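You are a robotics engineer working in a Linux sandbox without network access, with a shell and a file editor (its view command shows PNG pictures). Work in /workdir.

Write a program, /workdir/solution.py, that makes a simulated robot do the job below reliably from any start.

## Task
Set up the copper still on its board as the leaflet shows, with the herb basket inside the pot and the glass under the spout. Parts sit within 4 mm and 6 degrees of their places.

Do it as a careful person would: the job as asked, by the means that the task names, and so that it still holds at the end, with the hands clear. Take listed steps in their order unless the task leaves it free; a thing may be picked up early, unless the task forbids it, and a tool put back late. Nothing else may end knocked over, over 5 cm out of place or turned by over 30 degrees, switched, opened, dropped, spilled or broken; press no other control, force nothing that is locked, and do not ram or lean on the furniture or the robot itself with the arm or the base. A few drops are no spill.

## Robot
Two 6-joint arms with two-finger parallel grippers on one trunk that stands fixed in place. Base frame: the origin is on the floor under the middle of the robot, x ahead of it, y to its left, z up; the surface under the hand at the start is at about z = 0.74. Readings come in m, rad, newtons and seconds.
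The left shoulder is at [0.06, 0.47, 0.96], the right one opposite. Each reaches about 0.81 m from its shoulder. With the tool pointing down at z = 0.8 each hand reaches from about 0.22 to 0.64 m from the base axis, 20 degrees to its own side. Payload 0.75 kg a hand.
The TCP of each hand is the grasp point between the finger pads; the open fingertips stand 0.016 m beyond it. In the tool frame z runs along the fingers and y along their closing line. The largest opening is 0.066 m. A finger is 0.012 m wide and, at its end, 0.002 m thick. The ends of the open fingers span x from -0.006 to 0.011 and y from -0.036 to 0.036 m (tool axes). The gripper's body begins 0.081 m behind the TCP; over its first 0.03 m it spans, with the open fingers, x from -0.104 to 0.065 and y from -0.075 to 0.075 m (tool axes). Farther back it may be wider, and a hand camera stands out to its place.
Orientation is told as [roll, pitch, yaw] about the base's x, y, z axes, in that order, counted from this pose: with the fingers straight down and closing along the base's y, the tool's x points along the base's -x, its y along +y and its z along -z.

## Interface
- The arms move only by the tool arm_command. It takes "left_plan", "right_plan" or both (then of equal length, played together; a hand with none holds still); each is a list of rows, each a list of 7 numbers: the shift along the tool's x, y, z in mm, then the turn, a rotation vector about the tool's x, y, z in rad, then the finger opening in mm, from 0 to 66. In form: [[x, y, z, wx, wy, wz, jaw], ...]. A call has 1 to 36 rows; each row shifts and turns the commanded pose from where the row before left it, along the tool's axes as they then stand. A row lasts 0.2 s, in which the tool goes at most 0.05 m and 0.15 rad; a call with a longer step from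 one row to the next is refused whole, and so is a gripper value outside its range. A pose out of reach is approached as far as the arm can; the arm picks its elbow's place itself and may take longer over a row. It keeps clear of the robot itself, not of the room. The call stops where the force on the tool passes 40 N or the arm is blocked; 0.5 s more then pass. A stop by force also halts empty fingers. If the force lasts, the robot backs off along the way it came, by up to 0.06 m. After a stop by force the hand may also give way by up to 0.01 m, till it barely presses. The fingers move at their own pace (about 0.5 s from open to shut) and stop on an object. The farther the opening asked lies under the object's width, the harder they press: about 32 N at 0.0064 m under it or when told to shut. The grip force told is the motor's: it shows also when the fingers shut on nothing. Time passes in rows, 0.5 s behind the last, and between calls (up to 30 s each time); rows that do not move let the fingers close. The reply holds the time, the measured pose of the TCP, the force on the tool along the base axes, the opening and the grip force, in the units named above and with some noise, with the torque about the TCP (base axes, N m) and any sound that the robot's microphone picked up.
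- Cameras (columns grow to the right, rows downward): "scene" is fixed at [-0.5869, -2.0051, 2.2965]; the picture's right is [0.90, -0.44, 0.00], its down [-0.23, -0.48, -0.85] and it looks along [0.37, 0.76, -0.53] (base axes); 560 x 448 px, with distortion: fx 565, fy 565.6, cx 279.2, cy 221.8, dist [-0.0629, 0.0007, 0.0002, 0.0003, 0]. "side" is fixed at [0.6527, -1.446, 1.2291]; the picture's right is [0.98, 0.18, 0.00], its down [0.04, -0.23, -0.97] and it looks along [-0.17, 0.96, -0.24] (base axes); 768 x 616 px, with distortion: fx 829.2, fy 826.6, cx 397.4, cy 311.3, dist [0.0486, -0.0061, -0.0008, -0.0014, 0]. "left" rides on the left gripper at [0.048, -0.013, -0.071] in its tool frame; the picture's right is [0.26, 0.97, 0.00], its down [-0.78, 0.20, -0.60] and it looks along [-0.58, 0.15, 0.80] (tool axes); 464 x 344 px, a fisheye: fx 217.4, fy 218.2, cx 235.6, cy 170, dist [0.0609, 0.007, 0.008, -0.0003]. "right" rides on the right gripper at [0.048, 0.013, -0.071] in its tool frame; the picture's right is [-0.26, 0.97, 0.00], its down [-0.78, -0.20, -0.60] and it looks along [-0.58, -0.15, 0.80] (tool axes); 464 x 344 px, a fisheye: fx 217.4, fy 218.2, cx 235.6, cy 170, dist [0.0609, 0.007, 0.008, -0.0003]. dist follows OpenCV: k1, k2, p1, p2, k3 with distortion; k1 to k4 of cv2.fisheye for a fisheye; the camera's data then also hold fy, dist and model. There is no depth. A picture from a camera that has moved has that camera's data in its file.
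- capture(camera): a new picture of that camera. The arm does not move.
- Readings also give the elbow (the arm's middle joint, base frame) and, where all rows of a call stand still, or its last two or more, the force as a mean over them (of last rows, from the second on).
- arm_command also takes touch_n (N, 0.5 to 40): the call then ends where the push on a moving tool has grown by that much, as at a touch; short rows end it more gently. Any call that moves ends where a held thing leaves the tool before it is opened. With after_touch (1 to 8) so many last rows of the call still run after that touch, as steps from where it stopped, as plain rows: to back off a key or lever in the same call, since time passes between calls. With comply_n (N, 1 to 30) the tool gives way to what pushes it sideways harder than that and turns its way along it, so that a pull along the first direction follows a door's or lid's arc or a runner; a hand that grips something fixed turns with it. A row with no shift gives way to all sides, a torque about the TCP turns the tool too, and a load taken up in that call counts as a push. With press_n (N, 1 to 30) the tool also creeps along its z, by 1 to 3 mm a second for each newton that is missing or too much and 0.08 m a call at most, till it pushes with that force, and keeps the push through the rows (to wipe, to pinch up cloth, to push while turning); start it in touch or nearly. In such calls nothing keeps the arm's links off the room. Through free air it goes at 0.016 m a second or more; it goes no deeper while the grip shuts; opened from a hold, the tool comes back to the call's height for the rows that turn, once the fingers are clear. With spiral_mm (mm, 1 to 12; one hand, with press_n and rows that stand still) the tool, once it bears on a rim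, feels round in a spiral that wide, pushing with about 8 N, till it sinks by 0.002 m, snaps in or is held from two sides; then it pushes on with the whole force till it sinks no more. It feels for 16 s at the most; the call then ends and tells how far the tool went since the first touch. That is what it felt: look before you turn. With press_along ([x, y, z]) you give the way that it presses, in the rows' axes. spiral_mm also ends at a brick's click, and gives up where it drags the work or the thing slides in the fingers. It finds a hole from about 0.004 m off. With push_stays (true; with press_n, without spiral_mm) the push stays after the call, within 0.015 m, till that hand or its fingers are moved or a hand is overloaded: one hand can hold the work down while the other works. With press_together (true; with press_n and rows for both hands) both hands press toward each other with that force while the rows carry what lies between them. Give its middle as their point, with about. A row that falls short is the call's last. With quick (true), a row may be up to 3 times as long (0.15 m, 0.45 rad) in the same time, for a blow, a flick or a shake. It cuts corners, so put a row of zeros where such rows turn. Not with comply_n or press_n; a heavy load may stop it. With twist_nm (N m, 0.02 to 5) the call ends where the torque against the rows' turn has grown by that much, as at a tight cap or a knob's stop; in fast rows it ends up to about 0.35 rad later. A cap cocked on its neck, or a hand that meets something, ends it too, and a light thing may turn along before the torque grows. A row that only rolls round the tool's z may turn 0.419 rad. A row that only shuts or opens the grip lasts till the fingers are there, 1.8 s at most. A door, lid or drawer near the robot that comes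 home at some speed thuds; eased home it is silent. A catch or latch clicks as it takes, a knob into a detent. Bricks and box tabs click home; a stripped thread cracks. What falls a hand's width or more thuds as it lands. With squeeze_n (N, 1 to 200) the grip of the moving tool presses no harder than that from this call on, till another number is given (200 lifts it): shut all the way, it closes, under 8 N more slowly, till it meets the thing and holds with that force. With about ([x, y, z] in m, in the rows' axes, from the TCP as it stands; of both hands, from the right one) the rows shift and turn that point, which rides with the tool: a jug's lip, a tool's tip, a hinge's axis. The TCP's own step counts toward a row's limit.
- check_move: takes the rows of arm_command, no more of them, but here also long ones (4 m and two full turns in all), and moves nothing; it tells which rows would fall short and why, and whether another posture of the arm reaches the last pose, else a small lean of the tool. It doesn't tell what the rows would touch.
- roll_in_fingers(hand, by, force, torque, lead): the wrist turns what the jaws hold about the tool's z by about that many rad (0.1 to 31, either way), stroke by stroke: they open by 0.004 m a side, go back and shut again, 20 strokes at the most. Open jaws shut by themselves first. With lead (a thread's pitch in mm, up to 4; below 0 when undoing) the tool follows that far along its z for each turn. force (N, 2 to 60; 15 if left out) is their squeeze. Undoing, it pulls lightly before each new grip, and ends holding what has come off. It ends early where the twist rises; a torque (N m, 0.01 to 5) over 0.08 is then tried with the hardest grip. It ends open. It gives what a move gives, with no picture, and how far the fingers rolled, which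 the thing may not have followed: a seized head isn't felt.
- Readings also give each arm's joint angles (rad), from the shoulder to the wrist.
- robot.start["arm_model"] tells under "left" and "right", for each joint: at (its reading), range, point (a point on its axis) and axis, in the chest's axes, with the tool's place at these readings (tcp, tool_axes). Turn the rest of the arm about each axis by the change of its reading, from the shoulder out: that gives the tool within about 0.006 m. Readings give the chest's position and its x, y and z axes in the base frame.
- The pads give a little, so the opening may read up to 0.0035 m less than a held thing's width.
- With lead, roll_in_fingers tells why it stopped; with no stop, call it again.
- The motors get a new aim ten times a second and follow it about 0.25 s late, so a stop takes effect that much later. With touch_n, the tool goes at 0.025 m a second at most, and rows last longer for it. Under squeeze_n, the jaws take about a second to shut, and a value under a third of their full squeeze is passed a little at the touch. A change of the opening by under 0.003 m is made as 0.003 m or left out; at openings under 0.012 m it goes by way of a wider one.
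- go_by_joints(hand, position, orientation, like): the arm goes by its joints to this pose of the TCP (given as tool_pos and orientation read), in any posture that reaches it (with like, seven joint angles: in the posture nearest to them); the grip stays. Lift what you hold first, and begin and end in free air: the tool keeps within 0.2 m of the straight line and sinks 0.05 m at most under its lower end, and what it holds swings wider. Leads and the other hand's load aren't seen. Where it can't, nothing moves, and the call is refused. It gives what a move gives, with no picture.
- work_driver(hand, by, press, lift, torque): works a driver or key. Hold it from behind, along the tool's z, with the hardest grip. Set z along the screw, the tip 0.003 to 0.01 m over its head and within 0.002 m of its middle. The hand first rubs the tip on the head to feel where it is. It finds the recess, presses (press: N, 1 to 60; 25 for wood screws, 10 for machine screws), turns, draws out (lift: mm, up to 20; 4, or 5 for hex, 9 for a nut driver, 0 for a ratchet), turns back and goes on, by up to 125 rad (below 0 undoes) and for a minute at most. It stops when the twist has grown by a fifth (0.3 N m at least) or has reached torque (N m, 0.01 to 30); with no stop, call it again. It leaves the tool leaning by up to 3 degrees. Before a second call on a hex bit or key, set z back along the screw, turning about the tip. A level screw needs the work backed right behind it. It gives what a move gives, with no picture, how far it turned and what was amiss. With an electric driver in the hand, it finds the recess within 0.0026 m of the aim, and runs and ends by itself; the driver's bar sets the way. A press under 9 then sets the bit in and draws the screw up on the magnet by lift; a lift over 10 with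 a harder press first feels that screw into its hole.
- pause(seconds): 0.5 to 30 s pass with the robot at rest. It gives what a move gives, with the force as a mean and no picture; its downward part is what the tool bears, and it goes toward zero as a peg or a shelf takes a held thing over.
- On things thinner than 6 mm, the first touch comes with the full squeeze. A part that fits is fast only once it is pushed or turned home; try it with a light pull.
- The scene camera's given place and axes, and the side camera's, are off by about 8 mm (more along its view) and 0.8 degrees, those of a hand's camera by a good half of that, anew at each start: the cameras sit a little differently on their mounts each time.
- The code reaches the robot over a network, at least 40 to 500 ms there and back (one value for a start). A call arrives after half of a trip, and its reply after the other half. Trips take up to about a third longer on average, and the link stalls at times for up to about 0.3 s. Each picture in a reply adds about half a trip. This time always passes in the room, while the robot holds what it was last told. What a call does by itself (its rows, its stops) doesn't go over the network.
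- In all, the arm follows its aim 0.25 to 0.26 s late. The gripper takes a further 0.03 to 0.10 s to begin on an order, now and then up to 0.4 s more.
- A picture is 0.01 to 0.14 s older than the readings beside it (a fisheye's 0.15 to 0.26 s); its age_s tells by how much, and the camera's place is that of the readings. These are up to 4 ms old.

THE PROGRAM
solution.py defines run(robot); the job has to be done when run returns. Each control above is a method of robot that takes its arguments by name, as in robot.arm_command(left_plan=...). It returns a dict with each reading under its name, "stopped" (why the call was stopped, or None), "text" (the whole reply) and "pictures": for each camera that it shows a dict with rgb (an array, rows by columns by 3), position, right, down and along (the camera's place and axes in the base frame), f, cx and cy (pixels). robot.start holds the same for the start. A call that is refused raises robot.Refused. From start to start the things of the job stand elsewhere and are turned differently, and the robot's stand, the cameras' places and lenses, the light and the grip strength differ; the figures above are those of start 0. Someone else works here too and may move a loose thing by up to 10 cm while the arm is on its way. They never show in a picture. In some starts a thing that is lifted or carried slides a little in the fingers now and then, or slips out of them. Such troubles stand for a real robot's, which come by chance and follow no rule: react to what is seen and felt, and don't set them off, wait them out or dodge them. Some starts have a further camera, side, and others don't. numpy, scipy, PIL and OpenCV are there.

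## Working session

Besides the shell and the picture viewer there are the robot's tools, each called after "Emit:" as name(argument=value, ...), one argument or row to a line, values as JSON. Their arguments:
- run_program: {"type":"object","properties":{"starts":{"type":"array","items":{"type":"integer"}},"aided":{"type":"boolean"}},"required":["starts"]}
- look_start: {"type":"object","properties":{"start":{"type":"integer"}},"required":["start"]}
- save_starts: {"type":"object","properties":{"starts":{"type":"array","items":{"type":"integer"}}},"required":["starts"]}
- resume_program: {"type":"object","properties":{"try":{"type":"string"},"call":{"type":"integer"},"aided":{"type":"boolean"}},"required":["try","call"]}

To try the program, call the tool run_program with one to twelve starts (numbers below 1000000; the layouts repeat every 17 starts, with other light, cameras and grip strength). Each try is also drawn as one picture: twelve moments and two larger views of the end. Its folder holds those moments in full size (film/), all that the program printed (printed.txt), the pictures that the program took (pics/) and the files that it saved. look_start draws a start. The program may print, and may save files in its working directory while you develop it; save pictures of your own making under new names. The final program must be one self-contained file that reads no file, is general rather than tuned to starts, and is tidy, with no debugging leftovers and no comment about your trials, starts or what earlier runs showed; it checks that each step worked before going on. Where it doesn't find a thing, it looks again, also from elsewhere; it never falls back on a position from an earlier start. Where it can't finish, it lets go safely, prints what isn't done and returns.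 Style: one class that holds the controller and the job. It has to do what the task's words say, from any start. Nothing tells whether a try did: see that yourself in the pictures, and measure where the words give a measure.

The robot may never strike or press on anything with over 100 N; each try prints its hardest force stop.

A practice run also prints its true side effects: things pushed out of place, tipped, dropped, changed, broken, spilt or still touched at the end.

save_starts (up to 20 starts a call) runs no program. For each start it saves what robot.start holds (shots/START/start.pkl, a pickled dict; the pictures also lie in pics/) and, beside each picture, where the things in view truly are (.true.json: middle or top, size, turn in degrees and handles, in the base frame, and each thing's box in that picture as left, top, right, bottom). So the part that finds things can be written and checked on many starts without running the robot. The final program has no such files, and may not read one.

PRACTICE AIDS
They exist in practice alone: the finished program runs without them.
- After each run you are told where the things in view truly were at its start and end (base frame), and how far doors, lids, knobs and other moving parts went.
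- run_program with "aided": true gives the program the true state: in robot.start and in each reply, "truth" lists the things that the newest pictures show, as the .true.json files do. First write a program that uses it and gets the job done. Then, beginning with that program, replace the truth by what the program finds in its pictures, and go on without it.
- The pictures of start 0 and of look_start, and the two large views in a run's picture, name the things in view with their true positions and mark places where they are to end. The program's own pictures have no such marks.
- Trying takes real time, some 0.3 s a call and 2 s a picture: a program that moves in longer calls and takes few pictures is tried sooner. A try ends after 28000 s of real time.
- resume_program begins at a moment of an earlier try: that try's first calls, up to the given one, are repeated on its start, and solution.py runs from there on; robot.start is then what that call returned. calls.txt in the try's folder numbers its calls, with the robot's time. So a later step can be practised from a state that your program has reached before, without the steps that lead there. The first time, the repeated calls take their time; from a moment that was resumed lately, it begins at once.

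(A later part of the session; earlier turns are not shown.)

```bash
cd /workdir; cat src/6b_find.py src/6c_move.py
```

```text
    # ------------------------------------------------------------ finding things

    def rate_place(self, name, pose, views, slack):
        """Fits a part near a pose in the views that show it best. Gives their support and the fitted pose."""
        model, shown = SHAPES[name], []
        for view in views:
            local = inverse(view.camera) @ pose
            share = in_view(view, apply(local, model.cloud[::5])).mean()
            if share > 0.35:
                shown.append((share ** 2 / np.linalg.norm(local[:3, 3]), len(shown), view))
        views = [view for _, _, view in sorted(shown, reverse=True)[:6]]
        screens = [[(SHAPES[other], inverse(view.camera) @ self.pose(other), 2 * MM)
                    for other in self.anchor if other != name] for view in views]
        fits = []
        for view, others in zip(views, screens):
            prior = self.resting_doubt(name, pose, slack, 1.2 * slack) + spread(0.35 * slack, 0.06 * slack)
            fit = fit_shape(view, model, inverse(view.camera) @ pose, prior, others)
            if fit and fit.count >= 25:
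                fits.append((fit.support, view.camera @ fit.pose))
            if len(fits) == 3 or len(fits) == 2 and max(fits[0][0], fits[1][0]) < 0.4:
                break
        if not fits:
            return 0, pose
        found = np.median([gap(pose, fitted) for _, fitted in fits], 0)
        scatter = np.mean([np.linalg.norm(gap(pose, fitted)[:3] - found[:3]) for _, fitted in fits])
        fitted = pose @ nudge(found)
        pose = frame([*fitted[:2, 3], pose[2, 3]]) @ spin(heading(fitted @ inverse(pose))) @ frame(axes=pose[:3, :3])
        support = np.mean([support for support, _ in fits])
        return support - 25 * max(scatter - 2 * MM, 0) - 0.04 * (3 - len(fits)), pose

    def best_turn(self, name, pose, views):
        """Turns a nearly round part so that its legs or its spout lie on edges. Also tells how clearly."""
        angles = turns_of(name, 5 * DEG)
        scores = np.zeros(len(angles))
        thin = shape(*SHAPES[name].solids[1:] if name == "trivet" else SHAPES[name].solids[2:])
        for view in views:
            local = inverse(view.camera) @ pose
            if np.linalg.norm(local[:3, 3]) > 0.5 or in_view(view, apply(local, SHAPES[name].cloud[::5])).mean() < 0.5:
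                continue
            others = [(SHAPES[other], inverse(view.camera) @ self.pose(other), MM)
                      for other in self.anchor if other != name]
            fit = fit_shape(view, shape(SHAPES[name].solids[0]), local, spread([3, 3, 2], [0.5, 0.5, 0.01]), others)
            if not fit or fit.support < 0.45:
                continue
            for i, angle in enumerate(angles):
                turned_pose = fit.pose @ spin(angle)
                points, normals = visible_edges(view, thin, turned_pose,
                                                others + [(shape(SHAPES[name].solids[0]), fit.pose, MM)], 2.0)
                if len(points):
                    strength = edge_scores(view, turned_pose, points, normals, np.zeros((1, 6)), 1.3)[0]
                    scores[i] += len(points) * (strength - 0.3)
        best = scores.argmax()
        rival = scores[np.abs(wrapped(angles - angles[best], PERIOD[name])) > 25 * DEG].max()
        return pose @ spin(angles[best]), scores[best] - max(rival, 0)

    def resting_doubt(self, name, pose, shift, turn):
        """The covariance of a part that lies on the table, given deviations in mm and degrees along the table."""
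        loose = 1.5 if name == "pipe" or lean(pose) > 0.2 else 0.1
        turn = turn if name in PERIOD or lean(pose) > 0.2 else 0.01
        back = block_diag(pose[:3, :3].T, pose[:3, :3].T)
        return back @ spread([shift, shift, loose], [loose, loose, turn]) @ back.T

    def search(self, names, views, centre=None, slack=4.0):
        """Looks for parts in views whose cameras are known, all over the table or round a centre."""
        low, high = np.array([0.2, -0.68, TABLE + 2 * MM]), np.array([0.86, 0.68, TABLE + 0.15])
        if centre is not None:
            low[:2], high[:2] = centre[:2] - 0.24, centre[:2] + 0.24
        volumes = colour_volumes(views, {COLOUR_OF[name] for name in names}, low, high)
        for name in names:
            foot = frame(UP * (TABLE + (PIPE_ON_REST if name == "pipe" else 0)))
            angles = turns_of(name, 6 * DEG) if name in ("board", "rest", "pipe") else [0]
            best, found = 0, None
            for score, pose in likely_places(SHAPES[name], [foot @ spin(a) for a in angles], volumes[COLOUR_OF[name]],
                                             low, 16 if name == "thermometer" else 6):
                if self.overlaps(name, pose):
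                    continue
                support, pose = self.rate_place(name, pose, views, slack)
                if support > SEEN_BY.get(name, SEEN) - 0.05 and support + 0.3 * score > best:
                    best, found = support + 0.3 * score, pose
            if found is not None:
                if name in ("trivet", "cooler"):
                    found, self.clarity[name] = self.best_turn(name, found, views)
                self.believe(name, found, self.resting_doubt(name, found, 4, 4))

    def overlaps(self, name, pose):
        """Whether a part at this pose would stand inside another."""
        cloud = apply(pose, SHAPES[name].cloud[::3])
        return any((distance_to(SHAPES[other], apply(inverse(self.pose(other)), cloud), MM) < -2 * MM).mean() > 0.12
                   for other in self.anchor if other != name)

    def replay(self, views, names):
        """Fits parts to earlier views, then gives each view its camera anew. Tells how well the fits were borne out."""
        now, supports = dict(self.joints), []
        for view in views:
            for hand in HANDS:
                self.moved_to(hand, view.joints[hand])
            fits = self.study(view.hand, view, names)
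            supports += [fit.support for fit in fits.values() if fit.good]
        for view in views:
            self.moved_to(view.hand, view.joints[view.hand])
            view.camera = self.camera_slopes(view.hand)[0]
        for hand in HANDS:
            self.moved_to(hand, now[hand])
        return sum(supports)

    def find_board(self, views):
        """Tries the likely places of the board in turn; the arms' errors are not known yet."""
        before = self.state.copy(), self.doubt.copy()
        best = (0, None, *before)
        low, high = np.array([0.25, -0.45, TABLE + 2 * MM]), np.array([0.8, 0.45, TABLE + 0.13])
        volume = colour_volumes(views, ["dark wood"], low, high)["dark wood"]
        stances = [frame(UP * TABLE) @ spin(angle) for angle in turns_of("board", 6 * DEG)]
        for _, pose in likely_places(SHAPES["board"], stances, volume, low, 5):
            for pose in (pose, pose @ spin(np.pi)):
                for order in (views, views[::-1]):
                    self.state, self.doubt = before[0].copy(), before[1].copy()
                    self.believe("board", pose, self.resting_doubt("board", pose, 15, 5))
                    score = self.replay(order, ["board"])
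                    if score > best[0]:
                        best = score, pose, self.state, self.doubt
                    if best[0] > 0.62 * len(views):
                        self.anchor["board"], self.state, self.doubt = best[1:]
                        return
        if best[0] < 0.35 * len(views):
            self.anchor.pop("board", None)
            self.state, self.doubt = before
            raise Failure("the board was not found")
        self.anchor["board"], self.state, self.doubt = best[1:]

    def make_sense(self, views, middle):
        """Finds the board in the views of the table's middle, and then all else."""
        for view in middle:
            self.study_fingers(view.hand, view)
        for view in views:
            mask_fingers(view, self.mount(view.hand), OPEN)
        self.replay(views, [])
        self.find_board(middle)
        self.replay([view for view in views if not any(view is other for other in middle)], ["board"])
        self.replay(views, [])
        for _ in range(2):
            missing = [name for name in COLOUR_OF if name not in self.anchor]
            self.search(missing, views)
            self.replay(views, missing)

    # ------------------------------------------------------------ moving

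    def postures(self, hand, tools):
        """The true joint angles for true tool frames."""
        return joints_for(hand, inverse(self.arm_base(hand)) @ tools)

    def strains(self, hand, tools, spare=0.0):
        return strain(self.postures(hand, tools) - self.arm_errors(hand)[1], spare)

    def reading_for(self, hand, tool):
        """The joint readings at which the tool is truly at a frame."""
        _, zero, _, _, flange, wander, _ = self.arm_errors(hand)
        true = joints = self.postures(hand, tool @ inverse(nudge(flange + wander)))
        for _ in range(2):
            joints = true - self.joint_slack(hand, joints)[0]
        return joints - zero

    def aim_for(self, hand, joints, way):
        """The commanded frame that brings the joints to these readings, each going its way (-1, 0 or 1)."""
        chain = linkage(hand, joints)
        middle, band = servo_lag(weight_torques(hand, chain), self.load_torques(hand, chain))
        rising, falling = self.lag[hand]
        return linkage(hand, joints + middle + way * band + ((1 + way) * rising + (1 - way) * falling) / 2).tool

    def note(self, reply):
        self.reading = reply
        for hand in HANDS:
            self.moved_to(hand, self.read_joints(hand))
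            self.width[hand] = reply[hand + "_grip_width"]

    def send(self, hand, aims, **options):
        """Plays commanded frames as rows; tells whether the arm went all the way."""
        frames = [self.command[hand]]
        for aim in aims:
            frames += between(frames[-1], aim, 0.048, 0.145)
        for first in range(0, len(frames) - 1, 36):
            batch = frames[first:first + 37]
            rows = [[*(gap(a, b) / [MM, MM, MM, 1, 1, 1]).tolist(), float(self.jaw[hand] / MM)]
                    for a, b in zip(batch, batch[1:])]
            self.note(self.robot.arm_command(**{hand + "_plan": rows}, **options))
            self.command[hand] = batch[-1]
            if self.reading["stopped"] or "out of reach" in self.reading["text"]:
                self.command[hand] = self.read_pose(hand)
                return False
        return True

    def drive(self, hand, stages, pace=1.0, learn=True):
        """Moves through stages of true tool frames, easing in and out of each, and comes to rest at the last."""
        aims, joints = [], self.joints[hand]
        for stage in stages:
            path = np.array([joints] + [self.reading_for(hand, tool) for tool in stage])
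            tools = [linkage(hand, q).tool for q in path]
            steps = [np.linalg.norm(gap(a, b).reshape(2, 3), axis=1) / [0.034, 0.12] for a, b in zip(tools, tools[1:])]
            length = np.r_[0, np.cumsum(np.max(steps, 1) + 1e-9)]
            t = np.linspace(0, 1, int(1.5 * length[-1] / pace) + 2)
            rows = np.transpose([np.interp(length[-1] * t * t * (3 - 2 * t), length, column) for column in path.T])
            ways = np.sign(np.diff(rows, axis=0)) * (np.ptp(rows, axis=0) > 0.0006)
            aims += [self.aim_for(hand, q, way) for q, way in zip(rows[1:], ways)]
            joints = rows[-1]
        if not self.send(hand, aims + [aims[-1]] * 2 + [self.aim_for(hand, joints, 0)]):
            raise Failure(f"the {hand} arm was stopped")
        if learn:
            miss = np.clip(joints - self.joints[hand], -0.03, 0.03)
            self.lag[hand] += 0.7 * miss * np.array([ways[-1] > 0, ways[-1] < 0])

    def glide(self, hand, tool, pace=0.5, learn=True):
        """Moves the tool on a straight line."""
        self.drive(hand, [between(self.tool(hand), tool, 0.008, 0.05)], pace, learn)

    def settle(self, hand, tool, tolerance, pace=0.5):
        """Glides to a frame, and makes up for what the soft joints fell short of it."""
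        for _ in range(4):
            self.glide(hand, tool, pace)
            if np.linalg.norm(gap(self.tool(hand), tool) * [1, 1, 1, 0.05, 0.05, 0.05]) < tolerance:
                break

    def set_jaw(self, hand, opening, **options):
        self.jaw[hand] = float(np.clip(opening, 0, OPEN))
        self.send(hand, [self.command[hand]] * 3, **options)

    def take_control(self, hand):
        """Sets the commanded frame, which rows only change, to a known one."""
        aim = self.aim_for(hand, self.joints[hand], 0)
        self.note(self.robot.go_by_joints(
            hand=hand, position=aim[:3, 3].tolist(), like=np.insert(self.joints[hand], 2, 0).tolist(),
            orientation=Rotation.from_matrix(aim[:3, :3] @ FINGERS_DOWN).as_euler("xyz").tolist()))
        self.command[hand] = aim

    # ------------------------------------------------------------ routes

    def clouds(self, without=()):
        """Points on all parts that stand on the table."""
        return np.concatenate([np.array([[0, 0, TABLE]])] + [
            apply(self.pose(name), SHAPES[name].cloud) for name in self.anchor
            if name not in without and name not in self.held_by])

    def scene(self, hand, without=()):
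        """Points on everything that a hand has to keep clear of."""
        other, load = OTHER[hand], self.load_of(OTHER[hand])
        scene = np.r_[self.clouds(without), arm_cloud(other, self.tool(other), self.width[other])]
        return scene if load is None or load in without else np.r_[scene, apply(self.pose(load), SHAPES[load].cloud)]

    def sweep(self, hand, start, goal):
        """Tool frames on the way by the joints, or None; a load is tipped no more than both ends ask for."""
        first, last = self.postures(hand, np.array([start, goal]))
        base, tools = self.arm_base(hand), []
        for t in np.linspace(0, 1, int(np.abs((last - first) * [1, 1, 1, 0.5, 0.5, 0.4]).max() / 0.03) + 2)[1:]:
            tool = base @ linkage(hand, first + t * (last - first)).tool
            if self.load_of(hand):
                up = tool[:3, :3] @ unit((1 - t) * start[2, :3] + t * goal[2, :3])
                upright = rotation(unit(np.cross(up, UP)) * np.arccos(np.clip(up[2], -1, 1))) @ tool[:3, :3]
                tool = frame(apply(tool, -UP * WRIST), upright) @ frame(UP * WRIST)
            tools.append(tool)
        steps = np.abs(np.diff(np.r_[[first], self.postures(hand, np.array(tools))], axis=0))
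        smooth = np.isfinite(self.strains(hand, np.array(tools), -0.1)[2:]).all() and steps.max() < 0.25
        return tools if smooth else None

    def escapes(self, hand, tool):
        """Frames above a tool frame and drawn back from it."""
        inward = unit((SHOULDER[hand] - apply(tool, -UP * WRIST)) * [1, 1, 0])
        shifts = [(0.04, 0), (0.09, 0), (0.16, 0), (0.05, 0.04), (0.11, 0.06), (0.19, 0.08), (0.27, 0.13), (0.02, 0.1),
                  (0.1, 0.17)]
        tools = np.array([frame(UP * up + inward * back) @ tool for up, back in shifts] + [backed(tool, 0.07)])
        return list(tools[np.isfinite(self.strains(hand, tools))])

    def route(self, hand, goal, margin=0.02):
        """Stages from here to a goal: the shortest way over a few frames whose sweeps are free. None if there is none."""
        start, scene, name = self.tool(hand), self.scene(hand), self.load_of(hand)
        load = name and (SHAPES[name], self.own_pose(name))
        nodes = [start, goal, *self.escapes(hand, start), *self.escapes(hand, goal)] + [PARK[hand]] * (not name)
        width = max(self.width[hand], self.jaw[hand])
        ends = [(end, room(hand, end, width, scene, load)) for end in (start, goal)]

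        def is_free(tool):
            needed = min(clear - 1.5 * MM + 0.2 * np.linalg.norm(gap(end, tool) * [1, 1, 1, 0.1, 0.1, 0.1])
                         for end, clear in ends)
            return room(hand, tool, width, scene, load) >= min(margin, needed)

        joints = self.postures(hand, np.array(nodes))
        lengths = np.linalg.norm((joints[:, None] - joints) * [1, 1, 1, 0.3, 0.3, 0.2], axis=-1) + 0.08
        for i, node in enumerate(nodes[2:], 2):
            if not is_free(node):
                lengths[i], lengths[:, i] = np.inf, np.inf
        sweeps = {}
        while True:
            before = dijkstra(lengths, indices=0, return_predecessors=True)[1]
            if before[1] < 0:
                return None
            legs = [(before[1], 1)]
            while legs[0][0] != 0:
                legs.insert(0, (before[legs[0][0]], legs[0][0]))
            for leg in (leg for leg in legs if leg not in sweeps):
                tools = self.sweep(hand, nodes[leg[0]], nodes[leg[1]])
                if tools is None or not all(is_free(tool) for tool in tools[1::4] + tools):
                    lengths[leg] = np.inf
                    break
                sweeps[leg] = tools
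            else:
                return [sweeps[leg] for leg in legs]

    def travel(self, hand, goal):
        stages = self.route(hand, goal) or self.route(hand, goal, 0.008)
        if stages is None:
            raise Failure(f"the {hand} arm finds no free way")
        self.drive(hand, stages, 0.75 if self.load_of(hand) else 1.0)

    def park(self, hand):
        if np.linalg.norm(gap(self.tool(hand), PARK[hand])[:3]) > 0.03:
            self.travel(hand, PARK[hand])
```

```bash
cd /workdir; cat src/6d_plan.py src/6e_job.py
```

```text
    # ------------------------------------------------------------ planning

    def seat(self, name):
        """Where a part belongs, by the places of the parts that bear it."""
        part = PARTS[name]
        support = self.pose(part.support)
        if name != "pipe":
            return frame(apply(support, part.seat + UP * part.entry) - UP * part.entry) @ spin(heading(support))
        top, inlet = (apply(self.pose(below), UP * SHAPES[below].high[2]) for below in ("head", "cooler"))
        span = inlet - top
        height = top[2] - SHAPES["head"].high[2] + part.seat[2]
        return frame([*(top + span / 2)[:2], height]) @ spin(np.arctan2(span[1], span[0])) @ frame(
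            [-PIPE_SPAN * MM / 2, 0, 0])

    def reach_costs(self, hand, tools, lift):
        return (self.strains(hand, tools) + 0.4 * self.strains(hand, raised(tools, lift), -0.04)
                + 0.2 * self.strains(hand, backed(tools), -0.04))

    def hold_costs(self, hand, holds, pose, lift, scene):
        """Adds to the costs of holds on a part what it takes to reach it at a pose, to lift it, and to back off."""
        frames, openings, costs = holds
        tools = pose @ frames
        costs = costs + self.reach_costs(hand, tools, lift)
        scene = scene[(np.linalg.norm(scene - pose[:3, 3], axis=1) < 0.36) | (scene[:, 2] > 0.9)]
        for i in np.flatnonzero(np.isfinite(costs)):
            clear = np.inf
            for tool in (tools[i], backed(tools[i], 0.02), backed(tools[i]), raised(tools[i], lift)):
                if clear >= 2 * MM:
                    clear = min(clear, room(hand, tool, openings[i], scene))
            costs[i] += 1.5 * max(1 - clear / 0.014, 0) ** 2 if clear >= 2 * MM else np.inf
        return costs

    def any_holds(self, name):
        part = graspable(name)
        return part.frames, part.opening, part.cost

    def present_holds(self, name):
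        """The hold that a hand has on a part, for each turn that leaves the part as it is."""
        frames = np.array([turn @ inverse(self.own_pose(name)) for turn in same_turns(name)])
        return frames, np.full(len(frames), self.release_opening(self.held_by[name])), np.zeros(len(frames))

    def release_opening(self, hand):
        return min(self.width[hand] + 0.014, OPEN)

    def stopovers(self, name, scene):
        """Poses at which a part can change hands: in the air, or on the free table if it stands safely."""
        turns = [spin(angle) for angle in turns_of(name, 15 * DEG)] if name in PERIOD else [np.eye(4)]
        tree, model = cKDTree(scene), SHAPES[name]
        if name in ("pipe", "thermometer"):
            middles = [(x, y, z) for x in (0.33, 0.42, 0.51) for y in (-0.22, -0.11, 0, 0.11, 0.22) for z in (0.95, 1.03)]
            poses = [frame(middle) @ turn @ frame(-(model.low + model.high) / 2) for middle in middles for turn in turns]
            return [pose for pose in poses if tree.query(apply(pose, model.cloud[::9]))[0].min() > 0.06]
        spots = np.mgrid[0.3:0.67:0.02, -0.3:0.31:0.02, TABLE:1:1].reshape(3, -1).T
        clear = cKDTree(scene[:, :2]).query(spots[:, :2])[0] - np.abs([model.low[:2], model.high[:2]]).max()
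        spots = spots[(clear > 0.015) & (spots[:, 0] - model.high[0] > TABLE_EDGE + 0.01)]
        return [frame(spot) @ turn for spot in spots[::len(spots) * len(turns) // 250 + 1] for turn in turns]

    def handover_cost(self, name, pose, giver, holds, giving, taking):
        """The best pair of holds that keeps two hands apart: its cost and the giver's hold."""
        part, taker = PARTS[name], OTHER[giver]
        best = np.inf, 0
        for i in np.argsort(giving)[:40]:
            if giving[i] + taking.min() >= best[0]:
                break
            arm = arm_cloud(giver, pose @ holds[0][i], holds[1][i], 1)
            for j in np.argsort(taking)[:80]:
                if giving[i] + taking[j] >= best[0]:
                    break
                clear = min(hand_room(backed(pose @ part.frames[j], back), part.opening[j], arm) for back in (0, 0.03))
                if clear > 4 * MM:
                    best = min(best, (giving[i] + taking[j] + 1.5 * max(1 - clear / 0.014, 0) ** 2, i))
        return best

    def best_way(self, name, holds):
        """Chooses a hand and one of its holds, and the stopover that the part needs on its way, if any."""
        scene, seat, lift = self.clouds([name]), self.seat(name), PARTS[name].entry + HOVER
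        best = SimpleNamespace(cost=np.inf)
        for hand in holds:
            costs = self.hold_costs(hand, holds[hand], seat, lift, scene)
            if costs.min() < best.cost:
                best = SimpleNamespace(cost=costs.min(), hand=hand, hold=costs.argmin(), stopover=None)
        if best.cost < STOPOVER_COST + 0.3:
            return best
        frames, openings, _ = self.any_holds(name)
        onward = {hand: (frames, openings, best_of_kind(name, self.hold_costs(hand, self.any_holds(name), seat, lift, scene)))
                  for hand in HANDS}

        def least(hand, frames, _, costs, pose):
            usable = np.isfinite(costs)
            return (costs[usable] + self.strains(hand, pose @ frames[usable])).min(initial=np.inf)

        ranked = []
        for pose in self.stopovers(name, scene):
            aloft = pose[2, 3] > TABLE + 0.02
            second = {hand: least(hand, *onward[hand], pose) for hand in HANDS}
            for giver in holds:
                taker = OTHER[giver] if aloft else min(HANDS, key=second.get)
                near = 0.1 * np.linalg.norm(pose[:3, 3] - seat[:3, 3])
                ranked.append((least(giver, *holds[giver], pose) + second[taker] + near, len(ranked), pose, giver, taker))
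        for rank, (cost, _, pose, giver, taker) in enumerate(sorted(ranked)[:40]):
            if cost + STOPOVER_COST >= best.cost or rank >= 8 and np.isfinite(best.cost):
                break
            giving = self.hold_costs(giver, holds[giver], pose, HOVER, scene)
            taking = self.hold_costs(taker, onward[taker], pose, HOVER, scene)
            cost, hold = giving.min() + taking.min(), giving.argmin()
            if pose[2, 3] > TABLE + 0.02:
                cost, hold = self.handover_cost(name, pose, giver, holds[giver], giving, taking)
            if cost + STOPOVER_COST < best.cost:
                best = SimpleNamespace(cost=cost + STOPOVER_COST, hand=giver, hold=hold, stopover=pose)
        if not np.isfinite(best.cost):
            raise Failure(f"no hand can bring the {name} to its place")
        return best

    def best_grasp(self, name):
        """The hand and the grasp with which to take a part, from the table or from the other hand."""
        part, pose, giver = graspable(name), self.pose(name), self.held_by.get(name)
        scene = self.clouds([name])
        if giver:
            scene = np.r_[scene, arm_cloud(giver, self.tool(giver), self.release_opening(giver), 1)]
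        taking = {hand: self.hold_costs(hand, self.any_holds(name), pose, 0 if giver else self.lift_for(name), scene)
                  for hand in HANDS if hand != giver}
        way = self.best_way(name, {hand: (part.frames, part.opening, best_of_kind(name, costs))
                                   for hand, costs in taking.items()})
        return way.hand, name, np.where(part.kind == part.kind[way.hold], taking[way.hand], np.inf).argmin()

    def lift_for(self, name):
        """How far a part has to rise to come free of what it stands in."""
        in_seat = np.linalg.norm(self.pose(name)[:3, 3] - self.seat(name)[:3, 3]) < 0.03
        return HOVER + (PARTS[name].entry if in_seat or name == "pipe" else 0)

    def watch(self, hand, target, subjects, earlier=(), keep_clear=(), distances=(0.17, 0.21, 0.26, 0.32), dip=0.5):
        """Brings a camera to where it sees parts round a target well, across the earlier lines of sight, and looks."""
        self.jaw[hand] = OPEN
        tools, ways, distance = viewpoints(self.mount(hand), target, np.array(distances))
        travel = np.linalg.norm((self.postures(hand, tools) - self.joints[hand]) * [1, 1, 1, 0.3, 0.3, 0.3], axis=1)
        costs = (self.strains(hand, tools, 0.05) + 6 * distance + 1.5 * (np.arcsin(-ways[:, 2]) - dip) ** 2 + 0.15 * travel
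                 + sum(2 * (unit(ways[:, :2]) @ unit(way[:2])) ** 2 for way in earlier))
        other = OTHER[hand]
        scene = np.concatenate([self.scene(hand)] + [arm_cloud(other, tool, OPEN) for tool in keep_clear])
        marks = {}
        for name in subjects:
            cloud = apply(self.pose(name), SHAPES[name].cloud)
            marks[name] = cloud[np.argsort(np.linalg.norm(cloud - target, axis=1))[:240:10]]
        screens = [(name, SHAPES[name], inverse(self.pose(name))) for name in self.anchor] + [
            (None, model, inverse(pose)) for model, pose in hand_pieces(self.tool(other), self.width[other])]

        def hidden(name, tool):
            eye, own = (tool @ self.mount(hand))[:3, 3], [(None, model, inverse(pose)) for model, pose in hand_pieces(tool, OPEN)[1:]]
            return np.any([blocked(model, apply(back, eye), apply(back, marks[name]))
                           for screen, model, back in screens + own if screen not in subjects], 0).mean()

        choices = []
        for i in np.argsort(costs)[:np.isfinite(costs).sum()][:500]:
            if len(choices) >= 40 or choices and min(choices)[0] < costs[i]:
                break
            if room(hand, tools[i], OPEN, scene) > 0.024:
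                choices.append((costs[i] + 4 * max((hidden(name, tools[i]) for name in subjects), default=0), i))
        for _, i in sorted(choices)[:5]:
            stages = self.route(hand, tools[i])
            if stages:
                self.drive(hand, stages)
                view = self.look(hand)
                view.way = ways[i]
                return view
        raise Failure(f"the {hand} camera finds no place to look from")

    # ------------------------------------------------------------ looking for things

    def tour(self):
        """Takes pictures all over the table with both hands."""
        views = []
        for hand in HANDS:
            self.jaw[hand] = OPEN
            self.park(hand)
        for hand in HANDS:
            for x, y, z, azimuth, tilt in SURVEY:
                tool = frame([x, y * SIDE[hand], z], aimed(azimuth * SIDE[hand] * DEG, tilt * DEG))
                with suppress(Failure):
                    if room(hand, tool, OPEN, self.scene(hand)) > 0.025:
                        self.travel(hand, tool)
                        views.append(self.look(hand) if self.anchor else self.picture(hand))
            self.park(hand)
        return views

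    def survey(self):
        views = self.tour()
        self.make_sense(views, [view for hand in HANDS for view in [v for v in views if v.hand == hand][:3]])

    def nearest_free_hand(self, point):
        return min((hand for hand in HANDS if not self.load_of(hand)), key=lambda hand: np.linalg.norm(SHOULDER[hand] - point))

    def lose(self, name):
        """Forgets a part's pose, all but the spot round which to look for it."""
        if name in self.anchor:
            self.last_seen[name] = np.r_[self.pose(name)[:2, 3], TABLE]
            del self.anchor[name]
            self.held_by.pop(name, None)

    def find_again(self, name):
        """Looks for a part round the place where it was last seen, from more and more sides, then everywhere."""
        views, centre = [], self.last_seen.get(name)
        if centre is not None:
            near = self.nearest_free_hand(centre)
            for hand in (near, near, near, OTHER[near], OTHER[near]):
                with suppress(Failure):
                    self.park(OTHER[hand])
                    views.append(self.watch(hand, centre, [], [view.way for view in views],
                                            distances=(0.27, 0.33, 0.4), dip=0.9))
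                if len(views) in (3, 5):
                    self.search([name], views, centre)
                    if name in self.anchor:
                        return self.replay(views, [name])
        views += self.tour()
        self.replay(views, list(self.anchor))
        self.search([name], views)
        if name not in self.anchor:
            raise Failure(f"the {name} is nowhere to be seen")
        self.replay(views, [name])

    def make_out_spout(self):
        """Looks at the cooler from all sides until it is clear where its spout points."""
        views = []
        while self.clarity["cooler"] < 15:
            if len(views) == 6:
                raise Failure("the cooler's spout cannot be made out")
            middle = apply(self.pose("cooler"), UP * 0.03)
            views.append(self.watch(self.nearest_free_hand(middle), middle, ["cooler"], [view.way for view in views],
                                    dip=0.7))
            pose, self.clarity["cooler"] = self.best_turn("cooler", self.pose("cooler"), views)
            self.believe("cooler", pose, self.resting_doubt("cooler", pose, 2, 4))

    def sees(self, hand, name):
        fit = self.look(hand).fits.get(name)
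        return bool(fit and fit.good)

    def confirm(self, hand, name):
        """Makes sure that a part is where it is thought to be, or near it."""
        for shift, turn in [(0, 0), (4, 4)] + [(8, 15)] * (name in self.held_by):
            self.loosen(name, self.play_of(name, shift, turn) * (shift > 0))
            if self.sees(hand, name):
                return
        raise Lost(name)

    def inspect(self, name, hands):
        """Makes sure of a part's pose from where the hands are, or else from other places."""
        if any([self.sees(hand, name) for hand in hands]):
            return
        ways, top = [], apply(self.pose(name), UP * SHAPES[name].high[2] * 0.7)
        self.loosen(name, spread(3, 3))
        for hand in (*hands, *hands):
            with suppress(Failure):
                view = self.watch(hand, top, [name], ways)
                ways.append(view.way)
                if name in view.fits and view.fits[name].good:
                    return
        raise Lost(name)

    def play_of(self, name, shift, turn):
        """The covariance of a part that may have shifted and turned by so many mm and degrees."""
        if name not in self.held_by:
            return self.resting_doubt(name, self.pose(name), shift, turn)
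        about_pads = carried(frame(-PAD) @ self.own_pose(name))
        return about_pads @ spread([shift, 0.3 * shift, shift], [0.4 * turn, turn, 0.4 * turn]) @ about_pads.T

    # ------------------------------------------------------------ handling

    def pick(self, hand, name, index):
        """Takes a part from the table, from its seat or from the other hand."""
        part, giver, lift = PARTS[name], self.held_by.get(name), self.lift_for(name)
        grasp = part.frames[index]
        if not giver:
            self.park(OTHER[hand])
        self.jaw[hand] = part.opening[index]
        afar = raised(backed(self.pose(name) @ grasp, 0.09), 0.03)
        if np.isfinite(self.strains(hand, afar)) and room(hand, afar, self.jaw[hand], self.scene(hand)) > 0.02:
            self.travel(hand, afar)
            self.confirm(hand, name)
        self.travel(hand, backed(self.pose(name) @ grasp))
        self.confirm(hand, name)
        self.settle(hand, backed(self.pose(name) @ grasp, 0.024), 2 * MM)
        self.confirm(hand, name)
        self.settle(hand, self.pose(name) @ grasp, 1.2 * MM)
        self.confirm(hand, name)
        if np.linalg.norm(gap(self.tool(hand), self.pose(name) @ grasp)[:3]) > 1.5 * MM:
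            self.settle(hand, self.pose(name) @ grasp, MM)
        in_hand = inverse(self.tool(hand)) @ self.pose(name)
        self.set_jaw(hand, 0)
        if not -7 * MM < self.width[hand] - part.width[index] < 3 * MM:
            self.set_jaw(hand, part.opening[index])
            self.glide(hand, backed(self.tool(hand)))
            raise Failure(f"the fingers did not close on the {name}")
        self.believe(name, in_hand, spread(0.5, 0.5), hand)
        if giver:
            self.set_jaw(giver, self.release_opening(giver))
            self.glide(giver, backed(self.tool(giver)))
        else:
            self.glide(hand, raised(self.tool(hand), lift), learn=False)
        self.loosen(name, self.play_of(name, 1.5, 5))
        self.confirm(hand, name)

    def is_empty(self, hand, name):
        return self.width[hand] < max(0.3 * PARTS[name].width.min(), 2 * MM)

    def check_hold(self, hand, name):
        """Finds out how a part sits in the fingers after a move."""
        if self.is_empty(hand, name):
            raise Lost(name)
        self.loosen(name, self.play_of(name, 0.5, 1.5))
        self.confirm(hand, name)

    def lined_up(self, name, target):
        """The pose of a held part, leaning as it does, at which its leads are where they are at the target."""
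        pose, leads = self.pose(name), PARTS[name].leads
        now, wanted = apply(pose, leads), apply(target, leads)
        a, b = ((points - points.mean(0))[:, :2] @ [1, 1j] for points in (now, wanted))
        return frame(wanted.mean(0)) @ spin(np.angle((b * a.conj()).sum())) @ frame(-now.mean(0)) @ pose

    def offset(self, name, target):
        """How far a part's leads are beside their places at the target, and how far above them."""
        misses = apply(self.pose(name), PARTS[name].leads) - apply(target, PARTS[name].leads)
        return np.linalg.norm(misses[:, :2], axis=1).max(), misses[:, 2].max()

    def bring(self, hand, name, target, tolerance, upright=False, **options):
        goal = target if upright else self.lined_up(name, target)
        self.settle(hand, goal @ inverse(self.own_pose(name)), tolerance, **options)
        self.loosen(name, self.play_of(name, 0.1, 0.3))

    def insert(self, hand, name, turn):
        """Lowers a held part into its seat while the other hand's camera watches."""
        part, watcher = PARTS[name], OTHER[hand]
        subjects = [name, part.support] + ["cooler"] * (name == "pipe")

        def above(height):
            return raised(self.seat(name) @ turn, height)

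        self.travel(hand, above(part.entry + HOVER) @ inverse(self.own_pose(name)))
        self.check_hold(hand, name)
        mouth = apply(above(part.entry + 0.004), part.leads).mean(0)
        last = above(0) @ inverse(self.own_pose(name))
        ways = []
        for height in (0.009, 0.004):
            ways.append(self.watch(watcher, mouth, subjects, ways, [last, backed(last)]).way)
            self.bring(hand, name, above(part.entry + height), MM, upright=True)
            self.look(hand)
        for _ in range(3):
            for _ in range(5):
                self.look(watcher)
                beside, over = self.offset(name, above(part.entry))
                if beside < 0.8 * MM and over < 5.5 * MM:
                    break
                self.bring(hand, name, above(part.entry + 0.003), 0.7 * MM)
                self.look(hand)
            if self.lower(hand, name, above):
                return self.let_go(hand, name)
            self.bring(hand, name, above(part.entry + 0.005), MM, upright=True)
            self.check_hold(hand, name)
        raise Failure(f"the {name} does not go into its seat")

    def lower(self, hand, name, above):
        """Lowers a part step by step; tells whether it went down to its seat."""
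        entry = PARTS[name].entry
        heights = np.linspace(entry - 0.004, -MM, int(entry / 0.02) + 2) if entry > 0.008 else [-MM]
        for height in heights:
            self.glide(hand, self.lined_up(name, above(height)) @ inverse(self.own_pose(name)), 0.2, learn=False)
            self.loosen(name, self.play_of(name, 1, 1.5))
            self.look(hand)
            self.look(OTHER[hand])
            beside, over = self.offset(name, above(height))
            if beside > 2.5 * MM or over > 3 * MM:
                return False
        return True

    def let_go(self, hand, name):
        pose = levelled(self.pose(name))
        self.set_jaw(hand, self.release_opening(hand))
        self.believe(name, pose, spread(1.5, [1, 1, 2]))
        self.look(hand)
        self.glide(hand, backed(self.tool(hand)))

    def set_down(self, hand, name, pose):
        """Stands a held part on the table."""
        self.travel(hand, raised(pose, HOVER) @ inverse(self.own_pose(name)))
        self.check_hold(hand, name)
        self.bring(hand, name, raised(pose, 0.005), MM, upright=True)
        self.look(hand)
        self.glide(hand, self.lined_up(name, pose) @ inverse(self.own_pose(name)), 0.2, learn=False)
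        self.let_go(hand, name)
        self.inspect(name, [hand])

    def deliver(self, name):
        """Takes a held part to its seat, or as far as a stopover."""
        hand = self.held_by[name]
        self.park(OTHER[hand])
        holds = self.present_holds(name)
        way = self.best_way(name, {hand: holds})
        turn = same_turns(name)[way.hold]
        if way.stopover is None:
            self.insert(hand, name, turn)
            self.inspect(name, [hand, OTHER[hand]])
        elif way.stopover[2, 3] < TABLE + 0.02:
            self.set_down(hand, name, way.stopover @ turn)
        else:
            self.travel(hand, way.stopover @ holds[0][way.hold])
            self.check_hold(hand, name)
            self.pick(*self.best_grasp(name))

    def is_home(self, name):
        if name in self.held_by or name not in self.anchor:
            return False
        seat, pose = self.seat(name), self.pose(name)
        turn = wrapped(heading(pose) - heading(seat), PERIOD[name]) if name in PERIOD else 0
        return np.linalg.norm(pose[:3, 3] - seat[:3, 3]) < 3 * MM and abs(turn) < 4 * DEG and lean(pose) < 4 * DEG

    def advance(self, name):
        """Does the next thing that brings a part nearer to its seat."""
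        if name not in self.anchor:
            self.find_again(name)
        elif name in self.held_by:
            self.deliver(name)
        else:
            if name == "cooler":
                self.make_out_spout()
            self.pick(*self.best_grasp(name))

    def recover(self):
        """After a failed step: notes what has left the fingers, and draws empty hands back."""
        for hand in HANDS:
            name = self.load_of(hand)
            if name and self.is_empty(hand, name):
                self.lose(name)
            if not self.load_of(hand):
                with suppress(Failure):
                    self.set_jaw(hand, max(self.jaw[hand], self.release_opening(hand)))
                    self.park(hand)

    def install(self, name):
        for _ in range(14):
            if self.is_home(name):
                return
            try:
                self.advance(name)
            except Failure as failure:
                print(f"Trouble with the {name}: {failure}")
                if isinstance(failure, Lost):
                    self.lose(failure.name)
                self.recover()
        raise Failure(f"the {name} is not in its place")

    def build(self):
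        for hand in HANDS:
            self.take_control(hand)
        self.survey()
        for name in PARTS:
            self.install(name)
        for hand in HANDS:
            self.park(hand)


def run(robot):
    StillBuilder(robot).build()
```

```bash
cd /workdir; cat dev/tail_log.py dev/build.py dev/sum.py dev/lib.py dev/v.py dev/cfg.py dev/p1.py
```

```text
import pickle,time,os,traceback
from sys import exit
np.set_printoptions(precision=1,suppress=True,linewidth=200)
exec(open('/workdir/dev/truth.py').read())
CFG=dict(resume=None,until=None)
exec(open('/workdir/dev/cfg.py').read())
LOG=open('log.txt','w',buffering=1); T0=time.time(); os.makedirs('v',exist_ok=True); os.makedirs('st',exist_ok=True)
class Tap:
    def __init__(s,r): s.r=r; s.start=r.start; s.n=0; s.Refused=r.Refused; s.truth={}; s.fresh={}; s.t=0; s.take(r.start)
    def take(s,r):
        s.t=r.get('t',s.t)
        if r.get('pictures') and 'truth' in r:
            P=true_poses(r['truth']); s.fresh={NAMES[t['name']]:(t,P[NAMES[t['name']]]) for t in r['truth'] if t['name'] in NAMES}; s.moved(); s.truth.update(s.fresh)
    def moved(s):
        B=getattr(StillBuilder,'me',None)
        for n,(t,P) in s.fresh.items():
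            if n in s.truth and B and (n!=getattr(B,'active',None) or not getattr(B,'touched',0)):
                t0,P0=s.truth[n]; d=np.array(t['centre'])-t0['centre']
                if np.linalg.norm(d)>.0015 or abs(t['tilt']-t0['tilt'])>2: say('   MOVED',n,V(d),'yaw',t['yaw']-t0['yaw'],'tilt',t['tilt'])
    def __getattr__(s,k):
        def f(**a):
            r=getattr(s.r,k)(**a); s.n+=1; s.take(r)
            extra=[l for l in r['text'].split('\n') if not l.startswith(('left_','right_','t:','chest','head pan','taken')) and 'joints allow' not in l and l.strip()]
            if r.get('stopped') or extra: say('   !!',r.get('stopped'),extra)
            return r
        return f
def say(*a): print(f'{TAP.n} t{TAP.t:.0f}',*a,file=LOG)
def V(x,k=1e3): return '('+' '.join(f'{v*k:.1f}' for v in np.ravel(x))+')'
def wrap(name,before=None,after=None):
    f=getattr(StillBuilder,name)
    def g(B,*a,**k):
        if before: before(B,*a,**k)
        try: r=f(B,*a,**k)
        except Failure as e: say('  FAIL in',name,repr(e)); raise
        if after: after(B,r,*a,**k)
        return r
    setattr(StillBuilder,name,g)
def tilt_of(T): return np.degrees(np.arccos(-T[2,2]))
def after_look(B,v,hand,names=None):
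    n=getattr(B,'active',None); s=f' look {hand[0]} '+' '.join(f"{m[:4]}{'' if f.good else '?'}{f.support*100:.0f}"+(f'/{f.surprise:.0f}' if f.surprise>4.5 else '') for m,f in v.fits.items())
    if n in B.anchor:
        P=B.pose(n)
        if n in B.held_by: s+=f' | grip {V(apply(inverse(B.own_pose(n)),PAD))} w{B.width[B.held_by[n]]*1e3:.1f}'
        if all(m in B.anchor for m in [PARTS[n].support]+['cooler']*(n=='pipe')):
            S=B.seat(n)
            if np.linalg.norm((P-S)[:3,3])<.07: s+=f' | seat {V((P-S)[:3,3])}'+(f' yaw {np.degrees(wrapped(heading(P)-heading(S),PERIOD[n])):.1f}' if n in PERIOD else '')
        s+=f' lean {np.degrees(lean(P)):.1f}'
        if n in TAP.fresh: t,Q=TAP.fresh[n]; s+=f" | true z{Q[2,3]*1e3:.0f} tilt {t['tilt']} d{V((P-Q)[:3,3])}"
    say(s)
    L=dict(v.lens); L['rgb']=cv2.imencode('.png',L['rgb'])[1]
    pickle.dump(dict(lens=L,hand=hand,camera=v.camera,mount=B.mount(hand),poses={m:B.pose(m) for m in B.anchor},tools={h:B.tool(h) for h in HANDS},width=dict(B.width),joints=v.joints,truth=TAP.fresh,fits={m:(f.support,f.count,f.good,f.pose) for m,f in v.fits.items()},active=n),open(f'v/{TAP.n}.pkl','wb'))
def save(B,tag): pickle.dump(({k:v for k,v in B.__dict__.items() if k not in('robot',)},TAP.n,TAP.truth),open(f'st/{tag}.pkl','wb'))
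def before_install(B,name):
    B.active=name; B.touched=0
    if not B.is_home(name): save(B,name); say('=====',name,f'wall {time.time()-T0:.0f}')
    if time.time()-T0>CFG.get('wall',2400) or CFG['until']==name: raise SystemExit
def after_drive(B,r,hand,stages,*a,**k):
    e=gap(stages[-1][-1],B.tool(hand)); F=B.reading[hand+'_force']
    if np.linalg.norm(e[:3])>.005 or np.linalg.norm(F)>25 or CFG.get('moves'): say(f'   drive {hand[0]} {len(stages)} err {V(B.tool(hand)[:3,:3]@e[:3])} {np.degrees(np.linalg.norm(e[3:])):.1f}deg F{V(F,1)}')
DR=[]
def before_drive(B,hand,stages,pace=1,learn=True): DR.append(dict(n=TAP.n,hand=hand,q0=B.joints[hand].copy(),want=B.reading_for(hand,stages[-1][-1]),lag=B.lag[hand].copy(),load=B.load_of(hand),own=B.load_of(hand) and B.own_pose(B.load_of(hand)),pace=pace,learn=learn))
def after_drive2(B,r,hand,*a,**k): DR[-1].update(q1=B.joints[hand].copy(),cmd=B.command[hand],F=B.reading[hand+'_force'])
wrap('drive',before_drive,after_drive2)
wrap('look',after=after_look); wrap('install',before_install); wrap('advance',lambda B,n:(save(B,f'c{TAP.n}'),time.time()-T0>CFG.get('wall',2400) and exit())); wrap('drive',after=after_drive)
wrap('pick',lambda B,h,n,i:say('PICK',h,n,f'tilt {tilt_of(B.pose(n)@PARTS[n].frames[i]):.0f} at',V(apply(PARTS[n].frames[i],PAD)),'from',V(B.pose(n)[:3,3],100),'q',V(B.postures(h,B.pose(n)@PARTS[n].frames[i]),1)))
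wrap('set_jaw',lambda B,*a,**k:setattr(B,'touched',1),after=lambda B,r,h,o,**k:say(f'  jaw {h[0]} {o*1e3:.0f} -> {B.width[h]*1e3:.1f} F',B.reading[h+'_grip_force']))
wrap('watch',after=lambda B,v,h,t,*a,**k:say(f'  watch az {np.degrees(np.arctan2(v.way[1],v.way[0])):.0f} dip {np.degrees(np.arcsin(-v.way[2])):.0f} d {np.linalg.norm(v.camera[:3,3]-t):.2f}'))
for m in ('insert','lower','set_down','find_again','let_go','survey','recover','inspect'): wrap(m,lambda B,*a,m=m,**k:say(m.upper(),*[x for x in a if isinstance(x,str)]))
def run(robot):
    global TAP
    TAP=Tap(robot); B=StillBuilder.me=StillBuilder.__new__(StillBuilder)
    if CFG['resume']:
        D,TAP.n,TAP.truth=pickle.load(open(CFG['resume'],'rb')); B.__dict__.update(D); B.robot=TAP
        StillBuilder.take_control=lambda *a:None; first=StillBuilder.survey
        def skip(B): StillBuilder.survey=first
        StillBuilder.survey=skip
    else: B.__init__(TAP)
    try: B.build()
    except SystemExit: pass
    except BaseException: traceback.print_exc(file=LOG); print(traceback.format_exc()[-300:])
    save(B,'end'); pickle.dump(DR,open('st/drives.pkl','wb')); say('END',f'wall {time.time()-T0:.0f}'); print('home:',sum(B.is_home(n) for n in PARTS if PARTS[n].support in B.anchor and 'cooler' in B.anchor),f'wall {time.time()-T0:.0f}')
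import glob,sys
src=''.join(open(f).read() for f in sorted(glob.glob('/workdir/src/*.py')))
tail=''.join(open('/workdir/dev/'+f).read()+'\n' for f in sys.argv[1:])
open('/workdir/solution.py','w').write(src+('\n\n'+tail if tail else ''))
# short account of runs: python dev/sum.py 014
import sys,re,glob,numpy as np
for f in sorted(glob.glob(f'/workdir/runs/{sys.argv[1]}*/log.txt')):
    print('##',f.split('/')[-2]); cur=None; parts=[]
    for l in open(f):
        m=re.match(r'(\d+) t(\d+) (.*)',l)
        if not m: print('  ',l.rstrip()[:150]); continue
        n,t,x=int(m[1]),int(m[2]),m[3]
        if x.startswith('=====') or x.startswith('END'): cur=dict(name=x.split()[1][:4] if x[0]=='=' else x,n=n,t=t,g=[],low=0,ev=[],sup=[],seat=''); parts.append(cur); continue
        if cur is None: continue
        g=re.search(r'grip \((.*?)\)',x)
        if g: cur['g'].append([float(v) for v in g[1].split()])
        s=re.search(r' '+cur['name']+r'\??(\d+)',x)
        if s and 'look' in x: cur['sup'].append(int(s[1]))
        s=re.search(r'seat (\(.*?\)( yaw \S+)?)',x)
        if s: cur['seat']=s[1]
        if x.startswith('LOWER'): cur['low']+=1
        if x.startswith('PICK'): cur['ev'].append(f'{n}:'+x[5]+x.split()[4]); cur['g'].append(None)
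        if x.startswith(('SET_DOWN','FIND')): cur['ev'].append(f'{n}:'+x[:4])
        if 'FAIL in advance' in x: cur['ev'].append(f'{n}:'+re.sub(r'.*\([\'"]|[\'"]\)|the ','',x)[:34])
        if 'MOVED' in x: cur['ev'].append(f'{n}:'+' '.join(x.split()[:5]))
        if '!!' in x: cur['ev'].append(f'{n}:!'+re.sub(r'.*?(\(row \d+: |hand\): |\[.)','',x,count=1)[:36])
    for p,q in zip(parts,parts[1:]+[None]):
        if p['name'].startswith('END'): print('  ',p['n'],p['t'],p['name']); continue
        d=[np.linalg.norm(np.subtract(a,b)) for a,b in zip(p['g'],p['g'][1:]) if a and b]
        print(f"  {p['n']} {p['name']} {(q['t']-p['t']) if q else '?'}s low{p['low']} slide{max(d,default=0):.0f} sup{min(p['sup'],default=0)}/{int(np.median(p['sup'] or [0]))} {p['seat']}",'; '.join(p['ev'][:int(sys.argv[2]) if len(sys.argv)>2 else 9]))
import glob,pickle,sys,time
sys.path.insert(0,'/workdir/dev')
_src=''.join(open(_f).read() for _f in sorted(glob.glob('/workdir/src/*.py'))); open('/workdir/dev/_all.py','w').write(_src)
exec(compile(_src,'/workdir/dev/_all.py','exec'))
from sheet import sheet
np.set_printoptions(precision=2,suppress=True,linewidth=190)
NS=SimpleNamespace
exec(open('/workdir/dev/truth.py').read())
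def overlay(view,items,s=2,label='',mask=False,gamma=1):
    im=((view.image[...,::-1]/255)**gamma*255).astype(np.uint8)
    if mask: im[view.usable==0,2]=np.maximum(im[view.usable==0,2],170)
    im=cv2.resize(im,None,fx=s,fy=s,interpolation=cv2.INTER_CUBIC)
    for X,c in items:
        for u in project(view.lens,X): cv2.circle(im,tuple(np.round(((u+.5)*s-.5)*16).astype(int)),12,c,-1,shift=4)
    return cv2.putText(cv2.rotate(im,cv2.ROTATE_180),label,(5,20),0,.55,(0,255,255),2)
def layout(s):
    import json; out={}
    for f in glob.glob(f'/workdir/shots/{s}/pics/*.true.json'):
        j=json.load(open(f)); out.update(true_poses(j if isinstance(j,list) else j['things']))
    return out
def restore(run,tag):
    B=StillBuilder.__new__(StillBuilder); D,n,truth=pickle.load(open(f'/workdir/runs/{run}/st/{tag}.pkl','rb')); B.__dict__.update(D); B.truth=truth; return B
from lib import *
# python v.py RUN call[:crop] ...   overlays of the filter's poses
def load(run,c):
    d=pickle.load(open(f'/workdir/runs/{run}/v/{c}.pkl','rb')); L=d['lens']; L['rgb']=cv2.imdecode(L['rgb'],1)
    v=make_view(L); v.camera=d['camera']; v.d=d; return v
def draw(v,s=2,names=None,dots=True,label=''):
    d=v.d; back=inverse(v.camera); items=[]
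    if dots:
      for n,P in d['poses'].items():
        if names and n not in names: continue
        others=[(SHAPES[m],back@Q,.0003) for m,Q in d['poses'].items() if m!=n]
        p,_=visible_edges(v,SHAPES[n],back@P,others,4.0)
        items.append((apply(back@P,p),(0,255,0) if n!=d['active'] else (255,0,255)))
    return overlay(v,items,s,label)
def crop(v,im,s,point,half):
    u=project(v.lens,apply(inverse(v.camera),np.array(point))); H,W=im.shape[:2]
    x,y=int(W-u[0]*s),int(H-u[1]*s); x=np.clip(x,half,W-half); y=np.clip(y,half,H-half)
    return im[y-half:y+half,x-half:x+half].copy()
if __name__=='__main__':
    run=sys.argv[1]; ims=[]
    for a in sys.argv[2:]:
        a=a.split(':'); v=load(run,a[0].rstrip('n')); dots=not a[0].endswith('n')
        if len(a)==1: ims.append(draw(v,1.5,dots=dots,label=a[0]))
        else:
            s=float(a[3]) if len(a)>3 else 3; P=v.d['poses'][a[1]]
            im=crop(v,draw(v,s,dots=dots),s,apply(P,UP*float(a[2])*MM),250); ims.append(cv2.putText(im,a[0],(5,20),0,.55,(0,255,255),2))
    cols=3 if ims[0].shape[1]<600 else 2
    while len(ims)%cols and len(ims)>cols: ims.append(0*ims[0])
    cv2.imwrite('/workdir/dev/a.png',np.concatenate([np.concatenate(ims[i:i+cols],1) for i in range(0,len(ims),cols)]))

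from lib import *
def builder(s):
    B=StillBuilder(NS(start=pickle.load(open(f'shots/{s}/start.pkl','rb'))))
    for n,P in layout(s).items(): B.believe(n,P,spread(1,1))
    if 'rest' not in B.anchor: B.believe('rest',B.pose('pipe')@frame([.0803,0,-.012]),spread(1,1))
    for h in HANDS: B.joints[h]=joints_for(h,PARK[h])
    return B
def tl(T): return round(np.degrees(np.arccos(-T[2,2])))
if __name__=='__main__':
  for s in map(int,sys.argv[1:]):
    B=builder(s); out=[]; t=time.time()
    for n in PARTS:
        try:
            txt=n[:4]
            for leg in range(3):
                h,_,i=B.best_grasp(n); G=PARTS[n].frames[i]; B.joints[h]=joints_for(h,B.pose(n)@G)
                if n in B.held_by: B.joints[OTHER[h]]=joints_for(OTHER[h],PARK[OTHER[h]])
                B.width[h]=PARTS[n].width[i]; B.believe(n,inverse(G),spread(1,1),h); H=B.present_holds(n); w=B.best_way(n,{h:H}); P=B.seat(n) if w.stopover is None else w.stopover
                txt+=f' {h[0]}{tl(B.tool(h))}:{w.cost:.1f}'; B.joints[h]=joints_for(h,P@H[0][w.hold])
                if w.stopover is not None: txt+=' @(%.2f,%.2f,%.2f)'%tuple(P[:3,3])
                if w.stopover is None or P[2,3]<.76: B.believe(n,P,spread(1,1)); B.joints[h]=joints_for(h,PARK[h])
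                if w.stopover is None: break
        except Failure as e: txt+=' FAIL'; B.believe(n,B.seat(n),spread(1,1))
        out.append(txt)
    print(s,'%.0fs'%(time.time()-t),' | '.join(out),flush=True)
```

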